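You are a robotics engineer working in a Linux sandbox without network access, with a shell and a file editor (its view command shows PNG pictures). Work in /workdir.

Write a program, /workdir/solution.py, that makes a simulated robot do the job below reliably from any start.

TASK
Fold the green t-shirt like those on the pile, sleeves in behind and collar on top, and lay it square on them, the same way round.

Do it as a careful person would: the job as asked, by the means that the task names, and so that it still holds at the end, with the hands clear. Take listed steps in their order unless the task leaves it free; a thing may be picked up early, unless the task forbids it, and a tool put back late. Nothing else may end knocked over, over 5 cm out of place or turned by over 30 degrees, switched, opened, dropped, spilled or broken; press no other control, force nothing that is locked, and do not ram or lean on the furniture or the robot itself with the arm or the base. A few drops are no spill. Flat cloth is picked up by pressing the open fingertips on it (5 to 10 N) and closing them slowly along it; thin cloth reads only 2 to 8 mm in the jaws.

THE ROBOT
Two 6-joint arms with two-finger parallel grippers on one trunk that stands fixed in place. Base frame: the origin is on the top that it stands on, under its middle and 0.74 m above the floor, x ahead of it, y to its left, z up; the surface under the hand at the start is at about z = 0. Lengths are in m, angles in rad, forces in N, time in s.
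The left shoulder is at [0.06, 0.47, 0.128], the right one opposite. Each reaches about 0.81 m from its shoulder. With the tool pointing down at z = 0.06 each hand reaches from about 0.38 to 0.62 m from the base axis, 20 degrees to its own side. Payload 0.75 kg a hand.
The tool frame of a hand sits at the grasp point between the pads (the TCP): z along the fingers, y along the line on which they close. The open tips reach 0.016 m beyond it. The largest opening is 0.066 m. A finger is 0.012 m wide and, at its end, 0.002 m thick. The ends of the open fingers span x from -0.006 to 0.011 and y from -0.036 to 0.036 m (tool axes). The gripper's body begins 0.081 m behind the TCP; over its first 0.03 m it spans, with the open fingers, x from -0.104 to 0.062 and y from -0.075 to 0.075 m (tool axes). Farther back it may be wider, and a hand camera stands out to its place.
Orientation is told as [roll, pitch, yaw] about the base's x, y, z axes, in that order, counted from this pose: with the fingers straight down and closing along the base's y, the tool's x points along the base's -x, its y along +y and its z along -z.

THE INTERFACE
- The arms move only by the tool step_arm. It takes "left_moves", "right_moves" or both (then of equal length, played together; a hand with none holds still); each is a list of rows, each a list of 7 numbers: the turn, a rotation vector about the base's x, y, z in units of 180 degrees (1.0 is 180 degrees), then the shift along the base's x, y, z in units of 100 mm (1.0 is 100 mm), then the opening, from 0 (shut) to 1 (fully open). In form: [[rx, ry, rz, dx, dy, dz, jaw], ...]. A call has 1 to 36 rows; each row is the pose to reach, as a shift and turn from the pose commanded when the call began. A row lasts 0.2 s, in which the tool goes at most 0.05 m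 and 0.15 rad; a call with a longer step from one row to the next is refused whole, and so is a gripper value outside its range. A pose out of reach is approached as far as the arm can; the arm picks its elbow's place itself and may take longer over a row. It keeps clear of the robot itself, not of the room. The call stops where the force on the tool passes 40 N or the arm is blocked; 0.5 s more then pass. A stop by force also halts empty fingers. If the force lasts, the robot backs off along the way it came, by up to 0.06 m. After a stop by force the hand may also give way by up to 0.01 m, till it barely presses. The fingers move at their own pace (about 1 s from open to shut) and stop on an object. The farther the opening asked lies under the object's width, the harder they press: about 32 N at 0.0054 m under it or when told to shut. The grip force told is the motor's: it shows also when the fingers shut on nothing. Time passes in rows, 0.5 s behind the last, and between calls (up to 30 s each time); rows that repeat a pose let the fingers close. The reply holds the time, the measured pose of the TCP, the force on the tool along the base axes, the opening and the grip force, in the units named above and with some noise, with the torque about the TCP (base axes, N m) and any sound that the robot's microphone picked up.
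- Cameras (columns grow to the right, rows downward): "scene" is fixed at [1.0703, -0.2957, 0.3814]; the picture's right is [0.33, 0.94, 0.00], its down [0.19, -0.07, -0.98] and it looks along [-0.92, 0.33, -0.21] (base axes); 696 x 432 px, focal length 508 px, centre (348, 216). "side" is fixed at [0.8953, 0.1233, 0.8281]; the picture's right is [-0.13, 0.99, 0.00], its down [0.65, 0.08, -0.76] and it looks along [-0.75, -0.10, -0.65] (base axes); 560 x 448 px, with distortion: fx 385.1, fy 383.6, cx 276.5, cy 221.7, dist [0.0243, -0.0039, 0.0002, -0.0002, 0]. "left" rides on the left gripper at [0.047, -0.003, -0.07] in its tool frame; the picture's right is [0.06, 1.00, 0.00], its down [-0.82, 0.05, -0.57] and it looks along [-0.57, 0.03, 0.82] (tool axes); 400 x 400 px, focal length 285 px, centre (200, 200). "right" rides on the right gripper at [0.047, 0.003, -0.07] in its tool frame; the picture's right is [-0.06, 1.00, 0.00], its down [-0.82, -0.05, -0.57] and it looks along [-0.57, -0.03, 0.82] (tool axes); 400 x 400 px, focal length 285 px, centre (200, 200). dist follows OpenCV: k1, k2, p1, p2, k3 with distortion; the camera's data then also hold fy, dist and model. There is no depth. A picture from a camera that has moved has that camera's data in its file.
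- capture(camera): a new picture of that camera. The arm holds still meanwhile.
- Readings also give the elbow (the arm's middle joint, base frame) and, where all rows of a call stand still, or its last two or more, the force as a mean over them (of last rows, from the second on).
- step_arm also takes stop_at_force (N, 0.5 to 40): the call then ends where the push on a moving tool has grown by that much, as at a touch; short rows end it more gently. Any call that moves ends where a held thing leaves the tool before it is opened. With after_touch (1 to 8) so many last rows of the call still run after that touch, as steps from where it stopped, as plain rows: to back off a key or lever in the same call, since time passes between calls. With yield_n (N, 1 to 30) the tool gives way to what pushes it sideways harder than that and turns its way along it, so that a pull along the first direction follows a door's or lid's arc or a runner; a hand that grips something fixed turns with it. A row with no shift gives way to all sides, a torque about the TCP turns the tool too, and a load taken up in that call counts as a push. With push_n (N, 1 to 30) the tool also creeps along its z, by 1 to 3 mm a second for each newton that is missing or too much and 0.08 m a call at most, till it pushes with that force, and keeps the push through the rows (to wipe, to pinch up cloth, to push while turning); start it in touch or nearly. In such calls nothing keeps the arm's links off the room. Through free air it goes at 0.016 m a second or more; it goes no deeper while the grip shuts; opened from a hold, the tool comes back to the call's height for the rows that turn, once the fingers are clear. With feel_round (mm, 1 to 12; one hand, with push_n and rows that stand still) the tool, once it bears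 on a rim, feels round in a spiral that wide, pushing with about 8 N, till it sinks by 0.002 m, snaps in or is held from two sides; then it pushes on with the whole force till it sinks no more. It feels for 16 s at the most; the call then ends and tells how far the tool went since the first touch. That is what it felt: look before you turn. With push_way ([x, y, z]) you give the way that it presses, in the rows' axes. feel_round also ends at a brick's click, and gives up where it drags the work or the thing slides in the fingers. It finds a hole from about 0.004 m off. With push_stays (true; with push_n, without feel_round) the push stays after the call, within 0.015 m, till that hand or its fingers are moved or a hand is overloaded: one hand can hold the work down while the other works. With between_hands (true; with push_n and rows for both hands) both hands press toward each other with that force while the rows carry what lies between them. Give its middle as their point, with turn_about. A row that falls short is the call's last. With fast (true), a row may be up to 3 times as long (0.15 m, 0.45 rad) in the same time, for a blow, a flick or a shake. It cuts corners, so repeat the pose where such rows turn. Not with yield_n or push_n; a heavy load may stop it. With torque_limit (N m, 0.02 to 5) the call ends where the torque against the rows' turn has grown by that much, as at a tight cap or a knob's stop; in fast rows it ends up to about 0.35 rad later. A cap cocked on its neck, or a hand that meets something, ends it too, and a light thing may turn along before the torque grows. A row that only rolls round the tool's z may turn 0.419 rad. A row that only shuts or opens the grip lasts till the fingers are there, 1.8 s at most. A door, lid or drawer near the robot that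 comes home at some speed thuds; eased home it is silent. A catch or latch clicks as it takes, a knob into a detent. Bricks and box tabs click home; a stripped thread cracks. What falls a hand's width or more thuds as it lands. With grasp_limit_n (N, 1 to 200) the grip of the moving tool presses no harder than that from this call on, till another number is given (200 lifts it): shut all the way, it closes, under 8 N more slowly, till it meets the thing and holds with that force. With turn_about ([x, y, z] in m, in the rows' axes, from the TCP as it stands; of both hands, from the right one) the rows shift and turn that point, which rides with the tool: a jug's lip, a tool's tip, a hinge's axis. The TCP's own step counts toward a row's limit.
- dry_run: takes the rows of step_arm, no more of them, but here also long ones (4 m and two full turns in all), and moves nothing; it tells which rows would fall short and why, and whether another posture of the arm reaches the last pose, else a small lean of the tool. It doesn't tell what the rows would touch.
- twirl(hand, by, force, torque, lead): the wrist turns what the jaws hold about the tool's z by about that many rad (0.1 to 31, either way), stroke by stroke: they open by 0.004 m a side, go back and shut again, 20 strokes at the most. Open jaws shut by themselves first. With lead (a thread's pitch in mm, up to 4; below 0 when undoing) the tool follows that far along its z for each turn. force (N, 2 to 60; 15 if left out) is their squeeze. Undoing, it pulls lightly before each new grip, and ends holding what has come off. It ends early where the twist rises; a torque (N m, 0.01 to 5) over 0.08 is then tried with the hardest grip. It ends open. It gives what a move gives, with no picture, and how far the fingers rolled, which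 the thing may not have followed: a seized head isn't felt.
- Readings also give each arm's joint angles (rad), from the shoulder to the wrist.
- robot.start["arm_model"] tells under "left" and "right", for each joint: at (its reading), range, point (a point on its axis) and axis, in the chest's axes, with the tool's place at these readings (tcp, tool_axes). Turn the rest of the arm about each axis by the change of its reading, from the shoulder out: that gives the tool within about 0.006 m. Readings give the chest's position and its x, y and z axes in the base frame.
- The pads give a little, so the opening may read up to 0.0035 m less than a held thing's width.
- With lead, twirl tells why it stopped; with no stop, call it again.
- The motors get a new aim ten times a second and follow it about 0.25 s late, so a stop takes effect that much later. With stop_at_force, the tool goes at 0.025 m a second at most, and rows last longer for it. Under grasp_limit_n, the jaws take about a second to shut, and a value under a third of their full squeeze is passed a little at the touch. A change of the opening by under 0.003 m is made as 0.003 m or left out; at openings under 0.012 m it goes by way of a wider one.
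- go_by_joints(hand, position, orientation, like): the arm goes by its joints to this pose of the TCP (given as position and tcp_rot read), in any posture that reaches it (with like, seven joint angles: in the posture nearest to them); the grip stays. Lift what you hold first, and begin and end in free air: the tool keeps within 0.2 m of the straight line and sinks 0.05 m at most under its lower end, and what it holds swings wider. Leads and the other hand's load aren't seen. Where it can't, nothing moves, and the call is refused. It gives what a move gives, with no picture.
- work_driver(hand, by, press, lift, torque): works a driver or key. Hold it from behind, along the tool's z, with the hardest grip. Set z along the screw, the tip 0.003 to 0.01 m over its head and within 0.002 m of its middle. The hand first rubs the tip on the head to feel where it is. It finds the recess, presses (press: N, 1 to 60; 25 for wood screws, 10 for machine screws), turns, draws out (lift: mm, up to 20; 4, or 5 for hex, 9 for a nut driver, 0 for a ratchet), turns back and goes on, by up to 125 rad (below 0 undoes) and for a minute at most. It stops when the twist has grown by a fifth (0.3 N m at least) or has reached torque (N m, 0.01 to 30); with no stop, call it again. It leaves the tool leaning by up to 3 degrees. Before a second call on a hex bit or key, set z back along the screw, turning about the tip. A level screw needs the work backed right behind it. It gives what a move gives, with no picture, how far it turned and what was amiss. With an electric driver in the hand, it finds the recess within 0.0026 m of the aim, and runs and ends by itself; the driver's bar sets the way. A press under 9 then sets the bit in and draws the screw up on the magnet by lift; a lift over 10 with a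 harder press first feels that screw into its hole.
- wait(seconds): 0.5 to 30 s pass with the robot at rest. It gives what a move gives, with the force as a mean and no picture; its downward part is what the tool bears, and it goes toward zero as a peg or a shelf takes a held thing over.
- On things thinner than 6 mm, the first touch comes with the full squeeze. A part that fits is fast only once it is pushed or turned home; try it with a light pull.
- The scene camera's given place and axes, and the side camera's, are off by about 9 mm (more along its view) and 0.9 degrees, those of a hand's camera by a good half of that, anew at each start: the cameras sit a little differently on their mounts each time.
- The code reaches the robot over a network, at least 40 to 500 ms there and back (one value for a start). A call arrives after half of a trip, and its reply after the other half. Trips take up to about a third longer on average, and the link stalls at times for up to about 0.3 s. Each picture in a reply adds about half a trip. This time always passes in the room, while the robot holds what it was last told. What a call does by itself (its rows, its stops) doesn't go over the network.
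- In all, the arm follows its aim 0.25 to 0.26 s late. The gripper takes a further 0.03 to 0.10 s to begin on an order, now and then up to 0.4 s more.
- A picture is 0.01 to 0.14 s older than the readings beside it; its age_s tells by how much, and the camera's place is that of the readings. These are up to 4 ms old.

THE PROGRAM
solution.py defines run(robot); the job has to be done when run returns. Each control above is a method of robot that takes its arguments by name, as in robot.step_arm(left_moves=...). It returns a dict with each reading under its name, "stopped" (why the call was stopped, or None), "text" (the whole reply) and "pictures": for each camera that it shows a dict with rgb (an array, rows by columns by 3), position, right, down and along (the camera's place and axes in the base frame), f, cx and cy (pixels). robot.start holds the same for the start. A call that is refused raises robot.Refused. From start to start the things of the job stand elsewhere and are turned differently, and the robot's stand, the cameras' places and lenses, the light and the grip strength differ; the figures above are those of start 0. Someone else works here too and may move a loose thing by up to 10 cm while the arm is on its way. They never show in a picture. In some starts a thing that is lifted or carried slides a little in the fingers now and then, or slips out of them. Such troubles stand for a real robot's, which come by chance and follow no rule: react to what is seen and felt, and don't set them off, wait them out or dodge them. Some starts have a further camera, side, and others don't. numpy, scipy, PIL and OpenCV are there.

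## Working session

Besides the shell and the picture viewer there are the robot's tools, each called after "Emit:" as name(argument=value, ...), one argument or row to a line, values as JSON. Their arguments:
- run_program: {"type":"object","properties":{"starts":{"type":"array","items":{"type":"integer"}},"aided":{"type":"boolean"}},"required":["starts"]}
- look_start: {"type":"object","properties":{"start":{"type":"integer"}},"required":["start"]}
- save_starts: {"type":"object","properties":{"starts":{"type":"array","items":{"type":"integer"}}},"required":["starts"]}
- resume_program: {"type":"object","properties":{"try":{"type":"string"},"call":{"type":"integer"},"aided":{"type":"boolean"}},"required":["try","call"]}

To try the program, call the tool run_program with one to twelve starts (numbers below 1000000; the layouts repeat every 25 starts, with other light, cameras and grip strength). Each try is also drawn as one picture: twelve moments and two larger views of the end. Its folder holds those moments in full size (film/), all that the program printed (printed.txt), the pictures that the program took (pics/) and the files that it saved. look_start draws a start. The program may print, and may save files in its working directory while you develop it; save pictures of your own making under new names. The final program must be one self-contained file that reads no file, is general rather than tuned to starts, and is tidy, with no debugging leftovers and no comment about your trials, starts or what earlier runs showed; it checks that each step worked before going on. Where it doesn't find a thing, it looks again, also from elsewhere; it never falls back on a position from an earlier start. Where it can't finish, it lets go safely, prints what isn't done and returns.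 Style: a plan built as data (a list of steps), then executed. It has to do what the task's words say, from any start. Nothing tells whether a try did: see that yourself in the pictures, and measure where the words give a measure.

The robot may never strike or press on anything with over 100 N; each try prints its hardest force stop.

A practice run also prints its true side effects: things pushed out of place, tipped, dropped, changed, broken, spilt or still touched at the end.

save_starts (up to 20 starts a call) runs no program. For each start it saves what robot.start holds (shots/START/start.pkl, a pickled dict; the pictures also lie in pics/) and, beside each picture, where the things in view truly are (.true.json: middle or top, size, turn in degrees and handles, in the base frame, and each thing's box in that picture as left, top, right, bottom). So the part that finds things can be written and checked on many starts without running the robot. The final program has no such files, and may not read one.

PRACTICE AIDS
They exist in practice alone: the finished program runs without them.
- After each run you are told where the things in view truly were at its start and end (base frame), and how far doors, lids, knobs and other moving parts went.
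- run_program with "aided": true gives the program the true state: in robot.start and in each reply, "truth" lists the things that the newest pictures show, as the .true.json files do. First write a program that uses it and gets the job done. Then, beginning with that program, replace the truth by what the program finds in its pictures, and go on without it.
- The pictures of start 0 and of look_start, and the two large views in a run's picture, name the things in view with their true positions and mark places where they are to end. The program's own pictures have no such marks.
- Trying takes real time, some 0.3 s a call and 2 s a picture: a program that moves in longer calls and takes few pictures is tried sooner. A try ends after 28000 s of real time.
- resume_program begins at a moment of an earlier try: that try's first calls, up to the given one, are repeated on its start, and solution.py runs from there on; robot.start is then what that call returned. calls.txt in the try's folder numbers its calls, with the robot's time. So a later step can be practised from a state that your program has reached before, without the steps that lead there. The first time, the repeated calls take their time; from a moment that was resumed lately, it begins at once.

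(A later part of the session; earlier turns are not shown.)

```bash
cd /workdir && cat src/e_see.py && cat src/c_rig.py
```

```text
# ---------------------------------------------------------- seeing the cloth

TABLE_GRID = Grid((-0.05, -0.72), (0.84, 0.72), 0.002)
GREEN, YELLOW, ORANGE, BARE, ANY = range(5)
PILE_HEIGHT, PILE_HALF = 0.042, np.array([0.1145, 0.0945])
# The flat shirt: hem to collar, and half of the body's and of the collar's width.
SHIRT_LENGTH, BODY_HALF, COLLAR_HALF = 0.42, 0.152, 0.047


def tones(rgb):
    """Logarithms of red over green and blue over green, and of the brightness."""
    logs = np.log(cv2.GaussianBlur(rgb.astype(np.float32), (0, 0), 0.8) + 4)
    return logs[..., 0] - logs[..., 1], logs[..., 2] - logs[..., 1], logs[..., 1]


def top_tones(views):
    """The tones of the bare top as one camera shows them: it fills most of the brighter parts of its pictures."""
    shown = [np.stack(tones(view.rgb), -1)[view.clear > 0][::16] for view in views]
    return np.median([np.median(t[t[:, 2] > np.percentile(t[:, 2], 30)], axis=0) for t in shown], axis=0)


def sort_colours(view):
    """Masks of the green cloth, the yellow print, the pile's orange and the bare top in a hand camera's picture."""
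    red, blue, light = tones(view.rgb)
    bare = (np.abs(red - view.top[0]) < 0.14) & (np.abs(blue - view.top[1]) < 0.17) & (light > view.top[2] - 0.9)
    table = [np.median(t[bare]) for t in (red, blue, light)] if bare.sum() > 2000 else view.top
    margin = np.interp(light, (4.8, 5.45), (0.27, 0.13))  # colours pale in bright light
    red, blue, light = red - table[0], blue - table[1], light - table[2]
    green = (red < -margin) & (blue + 0.55 * red < 0.08) & (light > -2.6)
    yellow = (blue < -0.45) & (red > -0.15) & (red < 0.3) & (light > -1.2)
    orange = ~yellow & (red > 0.19) & (blue < -0.12) & (light > -2.0)
    return green, yellow, orange, ~green & ~yellow & ~orange & (light > -1.05), np.ones_like(green)


def votes(views, z):
    """For each colour and each cell of the level z, how many pictures show the cell in that colour."""
    counts = np.zeros((5, *TABLE_GRID.shape))
    for view in views:
        uv = view.project(TABLE_GRID.points(z)).astype(np.float32)
        for count, mask in zip(counts, sort_colours(view)):
            count += cv2.remap(np.float32(mask & (view.clear > 0)), uv, None, cv2.INTER_LINEAR) > 0.5
    return counts


def disc(radius):
    return cv2.getStructuringElement(cv2.MORPH_ELLIPSE, (2 * radius + 1, 2 * radius + 1))


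def patch(mask, weight):
    """The connected part of the mask that holds the most weight, without its holes."""
    mask = cv2.morphologyEx(np.uint8(mask), cv2.MORPH_CLOSE, disc(2))
    labels, count = ndimage.label(cv2.morphologyEx(mask, cv2.MORPH_OPEN, disc(1)))
    weights = np.bincount(labels.ravel(), weight.ravel(), count + 1)[1:]
    return ndimage.binary_fill_holes(labels == 1 + weights.argmax()) if count and weights.max() > 0 else labels < 0


class Footprint:
    """Cloth of these colours with its outline on the level z, put together from several pictures."""

    def __init__(self, views, z=0.006, colours=(GREEN,)):
        counts, grid = votes(views, z), TABLE_GRID
        own = counts[list(colours)].sum(0)
        mask = patch(2 * (own + counts[YELLOW]) > counts[:ANY].sum(0), own > 0)
        self.views, self.points, self.emblem = views, grid.xy[mask], grid.xy[mask & (counts[YELLOW] > own)]
        self.area, self.emblem_area = len(self.points) * grid.cell ** 2, len(self.emblem) * grid.cell ** 2
        self.found = self.area > 0.004
        hidden = grid.xy[(cv2.dilate(np.uint8(mask), disc(2)) > 0) & (counts[ANY] == 0)]
        self.whole = self.found and len(hidden) < 20
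        if self.found:
            self.centre, self.unseen = self.points.mean(0), hidden[len(hidden) // 2] if len(hidden) else None
            contour = max(cv2.findContours(np.uint8(mask), cv2.RETR_EXTERNAL, cv2.CHAIN_APPROX_NONE)[0], key=len)
            self.outline = grid.metres(contour[:, 0])

    def tip(self, scores):
        """The best-scoring point of the outline, and the way from it into the cloth."""
        point = self.outline[np.argmax(scores)]
        return point, unit(self.points[np.linalg.norm(self.points - point, axis=1) < 0.05].mean(0) - point)

    def hem(self, depth=0.12, rough=0.0, spread=180):
        """The end that looks most like the lower edge of a flat body, within so many degrees of a rough heading: its
        two corners, the way from it up the body, and the share by which the cloth there differs from a rectangle."""
        points, cell, width = self.points[::3], 3 * TABLE_GRID.cell ** 2, 2 * BODY_HALF
        options = []
        for angle in rough + np.radians(np.arange(-spread, spread, 2)):
            u, v = axes_2d(angle) @ points.T
            end = np.sort(u)[round(0.01 * width / cell)] - 0.01
            band = u < end + depth
            middle = np.median(v[band])
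            inside = (band & (u > end) & (np.abs(v - middle) < BODY_HALF)).sum()
            options.append((1 + (band.sum() - 2 * inside) * cell / (width * depth), angle, end, middle))
        misfit, angle, end, middle = min(options)
        u, v = axes_2d(angle) @ self.outline.T
        corners = [self.outline[np.argmax(side * v - u + (np.hypot(u - end, v - middle - side * BODY_HALF) < 0.08))]
                   for side in (1, -1)]
        return corners, towards(angle), misfit

    def collar(self, up, middle):
        """The middle between the collar's two points at the end that `up` leads to, looked for near the line
        through `middle`."""
        u, v = axes_2d(heading(up)) @ (self.outline - middle).T
        across = np.arange(-0.13, 0.13, 0.001)
        top = ndimage.gaussian_filter1d([u[np.abs(v - a) < 0.002].max(initial=u.min()) for a in across], 1.5)
        tries = np.arange(-0.05, 0.05, 0.001)[:, None]
        outer, points, inner = (np.interp(tries + share * COLLAR_HALF * np.array([1, -1]), across, top)
                                for share in (1.45, 0.95, 0.4))
        dips = np.minimum(points - inner, 0.012).sum(1) + 0.5 * np.minimum(points - outer, 0.008).sum(1)
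        best = np.argmax(ndimage.gaussian_filter1d(dips, 2.0) + 0.2 * points.min(1))
        return middle + points[best].mean() * up + tries[best] * left_of(up)

    def box(self, rough):
        """The rectangle that holds nearly all of the cloth: its place (x, y, a heading near the rough one),
        half its length and width, and how far any cloth sticks out of it."""
        boxes = []
        for angle in rough + np.radians(np.arange(-35, 35, 0.5)):
            low, high = np.percentile(self.points[::3] @ axes_2d(angle).T, (1.5, 98.5), axis=0)
            boxes.append((np.r_[(low + high) / 2 @ axes_2d(angle), angle], (high - low) / 2 / 0.97))
        place, half = min(boxes, key=lambda box: box[1].prod())
        return place, half, (np.abs(within(place, self.outline)) - half).max()


def within(place, points):
    """The points in the axes of a place (x, y, heading)."""
    return (points - place[:2]) @ axes_2d(place[2]).T


class Layout:
    """The axes of the shirt as it lies flat: from the middle of its collar, u points up the body and v across."""

    def __init__(self, shirt, collar, hem):
        self.shirt, self.collar, self.hem = shirt, collar, hem
        self.length, self.up = norm(collar - hem), unit(collar - hem)
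        self.place, self.across = np.r_[collar, heading(self.up)], left_of(self.up)
        self.u, self.v = within(self.place, shirt.outline).T

    def point(self, u, v):
        return self.collar + u * self.up + v * self.across

    def print_level(self):
        return within(self.place, self.shirt.emblem.mean(0))[0]

    def hand(self, side):
        """The hand on the side where v has this sign."""
        return "left" if side * self.across[1] > 0 else "right"

    def edge(self, side, u, band=0.01):
        """How far out the cloth reaches on one side, about the level u."""
        return (side * self.v[np.abs(self.u - u) < band]).max(initial=0.0)

    def top(self, v):
        return self.u[np.abs(self.v - v) < 0.003].max(initial=-self.length)

    def bottom(self, v):
        return self.u[np.abs(self.v - v) < 0.003].min(initial=0.0)

    def is_open(self):
        """Whether the whole body lies spread out, however the sleeves may lie."""
        edges = np.array([[self.edge(side, u) for side in (1, -1)] for u in (-0.23, -0.27, -0.32)])
        return (abs(self.length - SHIRT_LENGTH) < 0.055 and np.abs(edges - BODY_HALF).max() < 0.035
                and edges.sum(1).min() > 0.265 and min(self.edge(side, -0.12) for side in (1, -1)) > 0.125)


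def flat_layout(shirt):
    corners, up, _ = shirt.hem()
    hem = np.mean(corners, axis=0)
    return Layout(shirt, shirt.collar(up, hem), hem)


def half_layout(shirt, facing):
    """The axes of the shirt when it is folded in half, its collar roughly facing that way; the fold is its hem."""
    corners, up, _ = shirt.hem(0.04, heading(facing), 20)
    fold = np.mean(corners, axis=0)
    fold += up * np.percentile((shirt.points - fold) @ up, 0.5)
    return Layout(shirt, shirt.collar(up, fold), fold)


def parcel_layout(shirt, facing):
    """The axes of the folded shirt: along its edges, and through the print on its chest."""
    if shirt.emblem_area < 0.001:
        raise Trouble("the shirt's front is not on top")
    place, half, _ = shirt.box(heading(facing))
    middle = place[:2] + within(place, shirt.emblem.mean(0))[1] * left_of(towards(place[2]))
    return Layout(shirt, middle + half[0] * towards(place[2]), middle - half[0] * towards(place[2]))


# -------------------------------------------------------------------- motion

QUICK, BRISK, STEADY, GENTLE, SLOW = 0.12, 0.07, 0.04, 0.025, 0.015


class Rig:
    """Both arms, driven in true (calibrated) poses."""

    def __init__(self, robot):
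        self.robot, self.reading = robot, robot.start
        self.error = {hand: np.zeros(12) for hand in HANDS}
        self.top = dict.fromkeys(HANDS, PLAIN_TOP)
        self.touches, self.aim = {hand: [0.0] for hand in HANDS}, {}  # touches: heights at which it felt the top
        for hand in HANDS:
            gap = self.gap(hand)
            self.aim[hand] = pose_of(hand, *self.read(hand), gap if gap > 0.015 else 0.0)

    def read(self, hand):
        """The tool's place and axes as the motors tell them."""
        return (np.array(self.reading[hand + "_position"], float),
                Rotation.from_euler("xyz", self.reading[hand + "_tcp_rot"]).as_matrix() @ FINGERS_DOWN)

    def joints(self, hand):
        return np.delete(np.array(self.reading[hand + "_joint angles"], float), 2) * JOINT_SIGNS[hand]

    def gap(self, hand):
        return self.reading[hand + "_finger_gap"]

    def shifted(self, hand, position, axes, sign):
        """A read pose turned into the true one (sign 1), or the other way (sign -1)."""
        q = inverse(hand, position, axes)
        (p0, r0), (p1, r1) = forward(hand, q), forward(hand, q + sign * self.error[hand][:6])
        return position + p1 - p0, r1 @ r0.T @ axes

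    def order(self, hand, pose):
        return self.shifted(hand, pose[:3], axes_of(pose), -1)

    def where(self, hand):
        """The pose that the hand has truly got to."""
        return pose_of(hand, *self.shifted(hand, *self.read(hand), 1), self.aim[hand][GAP])

    def set_error(self, error):
        orders = {hand: self.order(hand, self.aim[hand]) for hand in HANDS}
        self.error = error
        for hand in HANDS:
            self.aim[hand] = pose_of(hand, *self.shifted(hand, *orders[hand], 1), self.aim[hand][GAP])

    def play(self, rows, loaded=False, **options):
        """Run through these poses, one to a row; returns the number of the row that ended the call early, or 0."""
        for first in range(0, len(next(iter(rows.values()))), 36):
            moves = {}
            for hand, poses in rows.items():
                origin, origin_axes = self.order(hand, self.aim[hand])
                moves[hand + "_moves"] = []
                for pose in poses[first:first + 36]:
                    position, axes = self.order(hand, pose)
                    row = np.r_[turn_of(axes @ origin_axes.T) / math.pi, (position - origin) * 10,
                                np.clip(pose[GAP] / MAX_GAP, 0, 1)]
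                    moves[hand + "_moves"].append(row.tolist())
            self.reading = self.robot.step_arm(**moves, **options)
            ended = self.reading["stopped"] or next((key for key in self.reading if " hand " in key), None)
            number = int(next(iter(re.findall(r"row (\d+)", ended)), 1)) if ended else 36
            for hand, poses in rows.items():
                self.aim[hand] = poses[first:first + number][-1].copy()
                if ended or "push_n" in options:
                    self.aim[hand] = self.where(hand)
            if ended:
                return first + number
        if not loaded:
            for hand in rows:
                self.aim[hand][:GAP] += 0.4 * np.clip(self.where(hand) - self.aim[hand], -0.03, 0.03)[:GAP]
        return 0

    def rows(self, tracks, pace):
        """Cut the legs between poses into rows that the joints can follow, with both hands in step."""
        rows, last = [], np.array([self.aim[hand] for hand in tracks])
        for goals, step in zip(zip(*tracks.values()), itertools.cycle(np.atleast_1d(pace))):
            end = np.array(list(map(fitted, tracks, goals)))
            poses = np.array([last] + [list(map(fitted, tracks, pair)) for pair in np.linspace(last, end, 17)[1:]])
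            joints = [[inverse(hand, pose[:3], axes_of(pose)) for hand, pose in zip(tracks, pair)] for pair in poses]
            spans = np.diff(poses, axis=0)
            efforts = np.max([np.linalg.norm(spans[..., :3], axis=-1),
                              (np.linalg.norm(spans[..., LEAN], axis=-1) + np.abs(spans[..., YAW])) / 3,
                              np.abs(wrap(np.diff(joints, axis=0))).max(-1) / (3.0 + 0.06 / step)], axis=(0, 2))
            done = np.r_[0.0, np.cumsum(efforts + 1e-9)]
            rows += list(interp1d(done, poses, axis=0)(np.linspace(0, done[-1], 1 + math.ceil(done[-1] / step))[1:]))
            last = end
        return dict(zip(tracks, np.swapaxes(rows, 0, 1)))

    def move(self, tracks, pace=STEADY, loaded=False):
        """Go through each hand's poses in straight legs; pace is one length of row, or one for each leg.
        Where an arm falls short, or its own haste reads as a force, the rest is done slowly."""
        for _ in range(4):
            fast, rows = np.max(pace) > STEADY + 0.006, self.rows(tracks, pace)
            ended = self.play(rows, loaded, **({"fast": True} if fast else {}))
            stopped = self.reading["stopped"]
            if stopped and not (fast and "force" in stopped):
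                raise Trouble(stopped)
            tracks, pace = {hand: [*poses[ended:], poses[-1]] for hand, poses in rows.items()}, STEADY
            if not ended or all(norm(poses[0][:3] - self.aim[hand][:3]) < 0.012 and len(poses) == 1
                                for hand, poses in tracks.items()):
                return
        raise Trouble("an arm could not get where it had to go")

    def look(self, hand):
        picture = self.robot.capture(camera=hand)["pictures"][hand]
        return self.adjusted(View(hand, picture, self.joints(hand)))

    def adjusted(self, view):
        """The view with what is known by now about its arm and its camera."""
        view.top = self.top[view.hand]
        return view.correct(self.error[view.hand])
```

```bash
cd /workdir && cat src/h_unfold.py && cat src/g_pile.py
```

```text
# ----------------------------------------------------- laying the shirt flat

ALONG_X, ALONG_Y = np.eye(2)
BITE, HEM_HOLD, HEM_MISFIT, ROUNDS = 0.018, 0.288, 0.155, 18
TANGLED, WHOLE_PRINT = 0.066, 0.003  # areas
FRONT, UNKNOWN, BACK = 1, 0, -1
TRAIL_VIEW = ((0.22, 0.18, 0.45), (0.32, 0.0), 0.0)
# The two ways to lay the shirt down between the arms: the x of its hem, and the way up its body.
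LAYS = ((0.145, ALONG_X), (0.59, -ALONG_X))
# Tracks of the fingertips. For shaking: x and height. For laying: distance from where the hem is to end, and height.
SHAKE_OUT = [(0.5, 0.51), (0.38, 0.41)] * 2 + [(0.63, 0.43)] * 2 + [(0.46, 0.285), (0.32, 0.145), (0.22, 0.02)]
TURN_OVER = [(0.05, 0.47)] * 2 + [(0.2, 0.315), (0.34, 0.185), (0.44, 0.285)]
LAY_DOWN = [(0.46, 0.47)] * 3 + [(0.29, 0.305), (0.14, 0.145), (0.04, 0.02), (0.0, 0.011)]


def hoist_and_drag(rig, hand):
    """Shake the shirt from one hand and draw it over the table, so that its lowest point trails; returns the way."""
    start, end = np.array([0.175, -0.07 * SIDE[hand]]), np.array([0.495, 0.165 * SIDE[hand]])
    top, dip, middle, low = (upright(at(xy, z), rig.aim[hand][YAW]) for xy, z in (
        (start, 0.58), (start, 0.36), (0.6 * start + 0.4 * end, 0.5), (end, 0.18)))
    rig.move({hand: [changed(rig.aim[hand], z=0.15), top, dip, top, dip, top, top, middle, low]},
             [STEADY, BRISK] + [QUICK] * 4 + [STEADY] * 3)
    return unit(end - start)


def spread(job):
    """Stretch the shirt between both hands, shake it out and lay it down toward the robot."""
    bar, middle = Bar(job.rig, ALONG_Y), np.array([0.39, job.lane])
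    bar.width = min(bar.width, 0.4)
    bar.hoist(middle, 0.49)
    while bar.width < 0.52 and bar.tension() < 4.5:
        bar.width += 0.025
        bar.go([(middle, 0.49)], STEADY)
    bar.width = norm(np.subtract(*bar.ends()))
    bar.go([(np.array([x, middle[1]]), z) for x, z in SHAKE_OUT], [QUICK] * 4 + [BRISK] * 2 + [0.045] * 3)


def spread_by_ends(job, shirt, scores, hoists, depth):
    """Hang the shirt from the best-scoring point of its outline and then from whatever hangs lowest, so many times
    in all, which finds two ends of it; then spread it by them."""
    rig = job.rig
    point, inward = shirt.tip(scores - 3 * np.maximum(0, 0.17 - shirt.outline[:, 0]))
    for count in range(1, hoists + 3):
        hand, pose = best_pinch(point + (depth if count == 1 else BITE) * inward, inward, 0.048)
        pinch(rig, {hand: pose})
        way, free = hoist_and_drag(rig, hand), other(hand)
        rig.move({free: [view_pose(free, *TRAIL_VIEW)] * 2}, QUICK)
        trail = Footprint([rig.look(free)])
        if not trail.found:
            raise Trouble("lost sight of the shirt")
        point, inward = trail.tip(-trail.outline @ way)
        pose = pinch_pose(free, point + BITE * inward, inward, 0.045)[1]
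        if count >= hoists and pose is not None and norm(point - rig.aim[hand][:2]) > 0.22:
            pinch(rig, {free: pose})
            return spread(job)
        release(rig)
    raise Trouble("found no two ends of the shirt")


def spread_again(job, shirt):
    """Spread the shirt by what hung lowest the last time and the point farthest from that."""
    lowest = shirt.tip(shirt.outline[:, 0])
    tips = [lowest, shirt.tip(np.linalg.norm(shirt.outline - lowest[0], axis=1))]
    options = [(math.inf, None)]
    for pair in (tips, tips[::-1]):
        span = pair[0][0] - pair[1][0]
        spin = wrap(heading(ALONG_Y) - heading(span))
        costs, poses = zip(*(pinch_pose(hand, point + BITE * inward, inward, 0.045, to_turn=spin)
                             for hand, (point, inward) in zip(HANDS, pair)))
        if span[1] > -0.05 and norm(span) > 0.22:
            options.append((sum(costs) + abs(spin), poses))
    poses = min(options, key=lambda option: option[0])[1]
    if poses is None:
        raise Trouble("the ends of the shirt are out of reach")
    pinch(job.rig, dict(zip(HANDS, poses)))
    spread(job)


def hem_hold(corners, up, face):
    """The best way to take the hem's corners so that the shirt comes to lie face up: the poses, the lay, and whether
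    that turns the shirt over; or None."""
    options = [(math.inf, None)]
    for pair, lay in itertools.product((corners, corners[::-1]), LAYS):
        span = pair[0] - pair[1]
        spin = wrap(heading(ALONG_Y) - heading(span))
        flips = bool(towards(heading(up) + spin) @ lay[1] < 0)
        ways = [unit(up - SIDE[hand] * unit(span)) for hand in HANDS]
        costs, poses = zip(*(pinch_pose(hand, corner + 0.016 * way, way, 0.04, 0.0, spin + flips * mirror_twist(way, span))
                             for hand, corner, way in zip(HANDS, pair, ways)))
        if span[1] > -0.08 and abs(spin) < 2.3 and norm(span) > 0.2 and flips == (face != FRONT):
            options.append((sum(costs) + 0.5 * abs(spin), (dict(zip(HANDS, poses)), lay, flips)))
    return min(options, key=lambda option: option[0])[1]


def lay_by_hem(job, poses, lay, flips):
    """Let the shirt hang from the corners of its hem, and lay it down collar first."""
    pinch(job.rig, poses)
    hem, up, hem_line = np.array([lay[0], job.lane]), lay[1], poses["left"][:2] - poses["right"][:2]
    bar = Bar(job.rig, ALONG_Y, [flips * mirror_twist(jaw_line(poses[hand]), hem_line) for hand in HANDS])
    bar.width = HEM_HOLD
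    stops = [(hem + distance * up, z) for distance, z in (LAY_DOWN if flips else TURN_OVER + LAY_DOWN)]
    bar.hoist(hem + 0.25 * up, 0.47)
    bar.go(stops, [BRISK] + [STEADY] * (len(stops) - 1))
    let_go(job.rig, {hand: 0.025 * SIDE[hand] * ALONG_Y - 0.035 * up for hand in HANDS}, 0.04)


def face_of(layout):
    """Which side of the body is up. A print right at the far end from the hem is on a part that has flopped over."""
    if layout.shirt.emblem_area < 0.0006:
        return BACK if layout.length > 0.33 else UNKNOWN
    return FRONT if layout.print_level() < -0.06 else BACK


def lay_flat(job):
    """Work the shirt open until it lies flat and face up between the arms."""
    spreads = lays = misses = 0
    for count in range(ROUNDS):
        job.check_time()
        shirt = job.shirt()
        layout, (corners, up, misfit) = flat_layout(shirt), shirt.hem()
        print_shows = face_of(layout) == FRONT and shirt.emblem_area > WHOLE_PRINT * (1 - 0.5 * count / ROUNDS)
        if print_shows and layout.is_open() and abs(layout.up[0]) > 0.95:
            return
        hold = hem_hold(corners, up, face_of(layout))
        try:
            if hold and misfit < HEM_MISFIT and shirt.area > TANGLED and lays < 5:
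                spreads, lays = 0, lays + (1 if layout.length > 0.33 or spreads else 2)
                lay_by_hem(job, *hold)
            elif spreads % 3 and shirt.area > TANGLED:
                spreads += 1
                spread_again(job, shirt)
            elif spreads:
                spreads = 1
                spread_by_ends(job, shirt, shirt.outline[:, 0], 1, BITE)
            else:
                spreads, lays = 1, 0
                heaped = shirt.area < TANGLED  # a heap's outline looks wider than it is
                reach = np.linalg.norm(shirt.outline - shirt.centre, axis=1)
                spread_by_ends(job, shirt, reach, 1 + heaped, BITE * (1 + heaped + min(misses, 2)))
            misses = 0
        except Trouble as trouble:
            spreads, misses = 0, misses + isinstance(trouble, Miss)
        release(job.rig)
    raise Trouble("could not get the shirt to lie flat")


# ---------------------------------------------------------- sliding the pile
# Only one arm reaches the pile where it stands, and it takes two to lay a folded shirt on it. So the pile is
# pushed between the arms and back again. Its place is a vector: x, y and the heading of its collar end.

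# The fingers taper, so that their edge is plumb at the first of these leans. They rise a little as they push:
# sinking, they would wedge the pile against the table.
PUSH_LEANS, PUSH_HEIGHTS = (0.28, 0.36, 0.2, 0.44, 0.12, 0.52, 0.04, -0.04), (0.005, 0.008, 0.012)
PUSH_LENGTHS = (0.03, 0.06, 0.1, 0.14, 0.17, 0.2, 0.23, 0.28, 0.34, 0.42)
PUSH_BENDS = (0.0, -0.6, 0.6, -1.3, 1.3, -2.1, 2.1, -3.0, 3.0)
SPIN_ARM, RUN_UP, PUSH_SCATTER = 0.112, 0.035, np.array([0.014, 0.018, 0.12])
# A push on the face with this inward heading (in the pile's axes), along an arc of this chord and this turn.
Push = namedtuple("Push", "inward length spin")
POLE = np.zeros(2)
FIXTURES = np.array([centre + radius * towards(a) for a in np.arange(0, 6.28, 0.2) for centre, radius in
                     ((POLE, 0.06), (SHOULDER["left"][:2], 0.115), (SHOULDER["right"][:2], 0.115))])


def see_pile(rig, views, stacked, rough=None):
    """The pile's place, and its footprint. Its collar end is the one away from the print, if not roughly known."""
    pile = search(rig, views, *((PILE_HEIGHT + 0.016, (GREEN, ORANGE)) if stacked else (PILE_HEIGHT - 0.004, (ORANGE,))))
    if not 0.6 < pile.area / (4 * PILE_HALF.prod()) < 1.6 or rough is None and pile.emblem_area < 0.0004:
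        raise Trouble("cannot make out the pile")
    return pile.box(heading(pile.centre - pile.emblem.mean(0)) if rough is None else rough)[0], pile


def follow_pile(job, expected):
    job.pile = see_pile(job.rig, [overlook(job.rig, expected[:2])], job.stacked, expected[2])[0]


def push_spot(push):
    """Where on its face two fingertips make the pile follow that arc, in the pile's axes; None if nowhere."""
    face, offset = round(push.inward / (math.pi / 2)) % 4, -SPIN_ARM ** 2 * push.spin / push.length
    if abs(offset) > (0.012 if face == 2 else 0.042):  # the collar end has the collar in the way
        return None
    return np.array([-PILE_HALF[face % 2], offset]) @ axes_2d(push.inward)


def pushed(place, push, share=1.0):
    """The place after that share of the push."""
    chord = push.length * share * np.sinc(share * push.spin / math.tau) / np.sinc(push.spin / math.tau)
    return place + np.r_[chord * towards(place[2] + push.inward + share * push.spin / 2), share * push.spin]


def push_to(place, xy):
    way = heading(xy - place[:2]) - place[2]
    inward = round(way / (math.pi / 2)) * math.pi / 2
    return Push(inward, max(norm(xy - place[:2]), 1e-6), 2 * (way - inward))


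def clearance(place, obstacles):
    return (np.abs(within(place, obstacles)) - PILE_HALF).max(1).min()


def push_pose(hand, xy, z, way, yaw):
    """Open fingers that lean that way with their front edge at xy, if the hand gets there with its body clear."""
    if norm(xy - SHOULDER[hand][:2]) < 0.7:
        for lean in PUSH_LEANS:
            pose = fingertips(at(xy + 0.04 * (lean - PUSH_LEANS[0]) * way, z), lean * way, yaw, MAX_GAP)
            if (lean < 0.4 or towards(yaw) @ way > 0) and reachable(hand, pose):
                return pose
    return None


def push_track(start, push, obstacles, hands):
    """The hand, the poses (with a run-up) and the last direction of a push; None if it is blocked or out of reach."""
    places = [pushed(start, push, share) for share in np.r_[0.0, np.linspace(0, 1, 3 + int(push.length / 0.05))]]
    ways = np.array([place[2] + push.inward for place in places])
    tips = [place[:2] + push_spot(push) @ axes_2d(place[2]) for place in places]
    tips[0] = tips[0] - RUN_UP * towards(ways[0])
    if (min(clearance(place, obstacles) for place in places) < min(0.01, clearance(start, obstacles) - 0.002)
            or np.linalg.norm(obstacles - tips[0], axis=1).min() < 0.05 or min(norm(tip - POLE) for tip in tips) < 0.16):
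        return None
    heights = np.r_[PUSH_HEIGHTS[0], np.linspace(*PUSH_HEIGHTS[1:], len(tips) - 1)]
    for hand in sorted(hands, key=lambda h: norm(tips[0] - SHOULDER[h][:2])):
        yaws = ways - ways[0] + nearest_yaw(ways[0], outward(hand, (tips[0] + tips[-1]) / 2))
        poses = [push_pose(hand, *stop) for stop in zip(tips, heights, map(towards, ways), yaws)]
        if all(pose is not None for pose in poses):
            return hand, poses, towards(ways[-1])
    return None


def offset_of(places, goal):
    offsets = places - goal
    offsets[..., 2] = wrap(offsets[..., 2])
    return np.abs(offsets)


def first_push(start, goal, slack, obstacles, hands):
    """The first push on the cheapest route found to within `slack` of the goal, or None."""
    def possible(pushes):
        return [(push, pushed(np.zeros(3), push)) for push in pushes if push_spot(push) is not None]

    ends = [goal[:2] + 0.95 * slack[:2] * corner for corner in itertools.product((0, -0.5, 0.5, -1, 1), (0, -1, 1))]
    steps = possible(Push(face * math.pi / 2, length, bend * length)
                     for face, length, bend in itertools.product(range(4), PUSH_LENGTHS, PUSH_BENDS))
    queue, visited, order = [(0.0, 0, 0.0, start, start, [])], set(), itertools.count(1)
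    while queue and len(visited) < 1200:
        _, _, cost, before, place, route = heapq.heappop(queue)
        cell, arrived = tuple(np.round(place / (0.02, 0.02, 0.1))), np.all(offset_of(place, goal) < slack)
        if cell in visited and not arrived or route and not push_track(before, route[-1], obstacles, hands):
            continue
        if arrived:
            return route[0]
        visited.add(cell)
        pushes, moves = zip(*possible(push_to(place, end) for end in ends), *steps)
        stops = place + np.array(moves) @ rot_z(place[2]).T
        costs, left = cost + 0.25 + np.abs(pushes) @ (0.0, 1.0, 0.3), offset_of(stops, goal)
        guesses = costs + 2.5 * np.hypot(*left[:, :2].T) + 0.4 * left[:, 2] + 0.3 * np.any(left > slack, axis=1)
        for guess, spent, stop, push in zip(guesses, costs, stops, pushes):
            heapq.heappush(queue, (guess, next(order), spent, place, stop, route + [push]))
    return None


def shove(rig, hand, poses, way):
    """One push, over the height at which this hand has felt the top. Where the fingers are held up on the way, it
    ends there, and they keep a little higher from then on."""
    floor = np.clip(np.median(rig.touches[hand]), -0.007, 0.012)
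    poses = [changed(pose, z=pose[Z] + floor) for pose in poses]
    park(rig, other(hand))
    rise(rig, [hand], 0.19)
    rig.move({hand: [changed(poses[0], z=0.21), changed(poses[0], z=0.055)]}, (QUICK, STEADY))
    rig.move({hand: poses[:1]}, SLOW, loaded=True)
    rig.play(rig.rows({hand: poses[1:]}, 0.02), loaded=True)
    if rig.reading["stopped"]:
        rig.touches[hand] = [touch + 0.003 for touch in rig.touches[hand]]
    clear = changed(rig.aim[hand], rig.aim[hand][:2] - RUN_UP * way, rig.aim[hand][Z] + 0.01)
    rig.move({hand: [clear, changed(clear, z=0.19)]})


def slide_pile(job, goal, slack, obstacles):
    """Push the pile until it is seen within `slack` of the goal, give or take the scatter of a push."""
    hands = free_hands(job.rig)
    for pushes in range(12):
        scatters = ((offset_of(job.pile, goal) - slack) / PUSH_SCATTER).max()
        push = first_push(job.pile, goal, slack, obstacles, hands) if scatters > 1 + 0.05 * pushes else None
        if push is None:
            return job.demand(scatters < 1.7, "found no way to slide the pile", 0)
        job.pile_moved = True
        shove(job.rig, *push_track(job.pile, push, obstacles, hands))
        follow_pile(job, pushed(job.pile, push))
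    raise Trouble("the pile does not go where it is pushed")


def send_pile_home(job, obstacles=FIXTURES):
    """Slide the pile to where it stood, erring away from the arm's base."""
    goal = job.pile_home.copy()
    while clearance(goal, FIXTURES) < 0.013:
        goal[:2] += 0.002 * unit(goal[:2] - SHOULDER[nearest(HANDS, goal[:2])][:2])
    slide_pile(job, goal, np.array([0.008, 0.004, 0.14]), obstacles)
    job.pile_moved = False
```

```bash
cd /workdir && cat dev/e8.py dev/c1.py dev/t45.py dev/t46.py; cat dev/brief.sh
```

```text
_run=run
def _lay(l): return f"L {l.length:.3f} up {heading(l.up):.2f} hem {l.hem} edges {np.array([l.edge(s,u) for u in (-0.12,-0.23,-0.32) for s in (1,-1)])} open {l.is_open()} face {face_of(l)}"
_shirt=Job.shirt
def shirt_(self,z=0.006):
    f=_shirt(self,z); c,up,m=f.hem(); print(f'SHIRT #{SPY.n} t={self.rig.reading["t"]} area {f.area:.3f} bee {f.emblem_area:.4f} misfit {m:.3f}',_lay(flat_layout(f))); tru(); return f
Job.shirt=shirt_
for n_ in 'spread_by_ends spread_again fold_in_half fold_sides fetch_pile stack return_pile clear_lane'.split(): traced(n_)
def _bee(l): return within(l.place,l.shirt.emblem.mean(0)) if l.shirt.emblem_area else None
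traced('half_layout',lambda l,*a: print('HALF L %.3f'%l.length,l.place,'edges',np.array([l.edge(s,u) for u in (0.03-l.length,-0.1) for s in (1,-1)]),'top',np.array([l.top(v) for v in (0.095,-0.095)]),'bee',_bee(l)),tag=False)
traced('parcel_layout',lambda l,*a: print('PARCEL L %.3f'%l.length,l.place,'box',l.shirt.box(l.place[2]),'edges',np.array([l.edge(s,u) for u in (-0.045,0.03-l.length) for s in (1,-1)]),'bee',_bee(l)),tag=False)
_se=stack_errors
traced('lies_square',lambda r,job,l,slack: (print('STACKERR',r,slack,(_se(job,l).ravel()*1000).round(0),'bee',within(job.pile,l.shirt.emblem.mean(0)),'beyond %.3f'%(np.abs(within(job.pile,l.shirt.outline))-PILE_HALF).max(),'pile',job.pile),slabs(),tru()),tag=False)
traced('pinch_crease',lambda bar,rig,*a: print('CREASE gaps',rig.gap('left'),rig.gap('right'),'width %.3f spin %.2f'%(bar.width,bar.spin),bar.slants),tag=False)
traced('lay_by_hem',lambda r,job,poses,lay,flips: print('HEMLAY',lay,flips))
traced('shove',lambda r,rig,hand,poses,way: print('PUSH',hand,'lean %.2f'%(poses[0][LEAN]@way),poses[0][:2],poses[-1][:2]))
def _sp(r,rig,views,st,rough=None): print('SEEN',r[0],'area %.4f'%r[1].area); slabs()
traced('see_pile',_sp)
for k_,s_ in enumerate(PLAN): PLAN[k_]=s_._replace(action=globals()[s_.action.__name__],back_to=globals()[s_.back_to.__name__]) if s_.action.__name__!='g' else s_
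_demand=Job.demand
def demand(self,holds,complaint,patience):
    if not holds: print('DEMAND failed:',complaint)
    if GATES(complaint): _demand(self,holds,complaint,patience)
Job.demand=demand
_init=Job.__init__
def init(self,robot):
    global JOB
    _init(self,robot); JOB=self; prepare(self)
Job.__init__=init
import traceback as _tb
SKIP=28
def prepare(job): pass
def run(robot):
    configure()
    try: _run(Spy(robot))
    except Exception: print('CRASH',_tb.format_exc())
    finally:
        print('END',JOB.rig.reading['t'],_time.time()-_W0); tru(); slabs(); dump(error=JOB.rig.error,skip=SKIP)
def GATES(c): return True
def configure():
    global TIME_LIMIT,MAX_SETBACKS
    TIME_LIMIT,MAX_SETBACKS=900,4
exec(open('/workdir/dev/lib.py').read())
rows=[]
def edge_line(f,lay,side):
    vs=np.arange(-0.06,0.061,0.005); c=(lay.v.max()+lay.v.min())/2
    us=np.array([lay.bottom(c+v) for v in vs]); k=np.polyfit(vs,us,1); return k[0]*side,np.abs(us-np.polyval(k,vs)).max()
for r in map(int,sys.argv[1:]):
  for d in runs(r):
    D=load(d); V=views_of(D); R={e['n']:e for e in D['rec']}; L=open(d+'/log.txt').read().split('\n'); n=0; k=0; park=None
    floor={h:np.median([z for e in D['rec'] if 'push_n' in e.get('args',{}) and 'where' in e and h in e['aim'] for z in [tip_of(e['where'][h])[2]] if z<0.02] or [0])-0.0035 for h in HANDS}
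    for i,l in enumerate(L):
        m=re.match(r'  #(\d+)',l)
        if m: n=int(m[1])
        if l.startswith('>> stack'): k=0
        if l.startswith('HALF'): half=l
        if l.startswith('PARCEL'): lastp=(n,l)
        if l.startswith('CREASE'): crease=(n,l,lastp if 'lastp' in dir() else None); laid=True
        if l.startswith('STACKERR') and laid:
            laid=False; k+=1
            pile=np.array([float(x) for x in re.findall(r'pile \[([^\]]*)',l)[0].split()]); side=1 if abs(pile[2])<1.5 else -1
            E=np.array([float(x) for x in re.findall(r'\[([^\]]*)\]',l)[0].split()]); bee=np.array([float(x) for x in re.findall(r'\[([^\]]*)\]',l)[1].split()])
            cn,cl,(pn,pl)=crease; place=np.array([float(x) for x in re.findall(r'\[([^\]]*)\]',pl)[0].split()])
            vs=[v for v in V if pn-2<v.n<=pn+2 and v.tag=='stack'] if 0 else [v for v in V if pn-2<v.n<=pn+2]
            f=Footprint(vs,0.016 if k==1 else 0.058); lay=parcel_layout(f,towards(place[2]))
            ch,lh=HANDS if side>0 else HANDS[::-1]
            W=R[cn]['where']; ct=within(lay.place,tip_of(W[ch])[:2])*[1,side]; lt=within(lay.place,tip_of(W[lh])[:2])*[1,side]
            gap=R[cn-1]['aim'][lh][GAP]; slope,bend=edge_line(f,lay,side)
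            hang=R[cn+1]['where']; dz=(tip_of(hang[ch])[2]-floor[ch])-(tip_of(hang[lh])[2]-floor[lh])
            fin=R[cn+2]['where']; cf=within(pile,tip_of(fin[ch])[:2])*[1,side]; lf=within(pile,tip_of(fin[lh])[:2])*[1,side]
            row=dict(run=r,st=stno(d),k=k,side=side,E=E,bee=bee*[1,side],ct=ct,lt=lt,gap=gap,slope=slope,bend=bend,dz=dz,cf=cf,lf=lf,L=lay.length,beeu=lay.print_level(),half=half,
                     edges=[lay.edge(s*side,u) for s in (1,-1) for u in (-0.08,0.03-lay.length)],bottom=lay.bottom(lt[1]*side-side*0.02),grip=R[cn][lh+'_finger_gap'])
            rows.append(row)
            if k==1: print(r,stno(d),side,E,'ct',(ct*1000).round(0),'lt',(lt*1000).round(0),'gap %.0f slope %.2f bend %.0f dz %.0f'%(gap*1000,slope,bend*1000,dz*1000),'cf',(cf*1000).round(0),'lf',(lf*1000).round(0),'bee',(row['bee']*1000).round(0),flush=True)
pickle.dump(rows,open('/workdir/tmp/lays.pkl','wb'))
import pickle,numpy as np,itertools
np.set_printoptions(precision=2,suppress=True,linewidth=200)
rows=pickle.load(open('/workdir/tmp/lays.pkl','rb'))
def feats(r):
    e=r['edges']
    return dict(side=r['side'],slope=r['slope']*100,dz=r['dz']*1e3,ctv=r['ct'][1]*1e3,ltv=r['lt'][1]*1e3,gap=r['gap']*1e3,ctu=r['ct'][0]*1e3,lhold=(r['lt'][0]-r['bottom'])*1e3,L=r['L']*1e3,
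      cfu=r['cf'][0]*1e3,lfu=r['lf'][0]*1e3,cfv=r['cf'][1]*1e3,lfv=r['lf'][1]*1e3,heldlow=e[1]*1e3,farc=e[2]*1e3,farl=e[3]*1e3,beeu=r['beeu']*1e3,
      dv=(r['ct'][1]-r['lt'][1])*1e3, cpred=(r['cf'][0]-r['ct'][0])*1e3-114.5, lpred=-(r['lf'][0]*1e3-(r['lt'][0]-r['bottom'])*1e3)-114.5, bpred=(r['beeu']+(r['cf'][0]+r['lf'][0]-r['ct'][0]-r['lt'][0])/2)*1e3)
def targets(r):
    E=r['E']; return dict(shear=E[3]-E[2],collar=E[0],lowh=E[2],lowf=E[3],held=E[4],farc=E[6],farl=E[7],farskew=E[6]-E[7],beeu=r['bee'][0]*1e3,beev=r['bee'][1]*1e3)
for name,S in (('first',[r for r in rows if r['k']==1 and r['bend']<0.01 and r['L']<0.245]),('second',[r for r in rows if r['k'] in(2,3) and r['bend']<0.01 and r['L']<0.245])):
    print(name,len(S)); F=[feats(r) for r in S]; T=[targets(r) for r in S]; names=list(F[0])
    for t in T[0]:
        y=np.array([x[t] for x in T]); out=[]
        for n in (1,2,3):
            best=[]
            for c in itertools.combinations(names,n):
                X=np.array([[f[k] for k in c] for f in F]); m=X.mean(0); X=np.c_[X-m,np.ones(len(y))]
                w=np.linalg.lstsq(X,y,rcond=None)[0]; H=X@np.linalg.pinv(X); loo=(y-X@w)/(1-np.diag(H)+1e-9)
                best.append((np.sqrt((loo**2).mean()),c,w[:-1]))
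            b=min(best,key=lambda b:b[0]); out.append('%.1f %s %s'%(b[0],','.join(b[1]),b[2]))
        s=np.array([f['side'] for f in F])
        print(f'  {t:8s} mean {y[s>0].mean():5.1f}/{y[s<0].mean():5.1f} sd {y.std():.1f} | '+' | '.join(out))
    print({k:(round(np.mean([f[k] for f in F]),1),round(np.std([f[k] for f in F]),1)) for k in names}.__repr__().replace('np.float64',''))
#!/bin/bash
# run number, starts
r=$1; shift
for s in "$@"; do echo "=== $s"; grep "^SHIRT\|^setback\|^not done\|^STACKERR\|^CREASE\|^HALF\|^END\|^CRASH\|^!!\|^DEMAND\|^>> spread\|^HEMLAY\|^>> fold\|^>> fetch\|^>> stack\|^>> return\|^SEEN\|^PUSH\|TEXT\|^NOTE" runs/0${r}_start$s/log.txt | sed 's/np.float64//g; s/ hem \[[^]]*\]//; s/ pile \[.*//; s/{.left.*//' | awk '$0!=p{print} {p=$0}' | cut -c1-170; done
```

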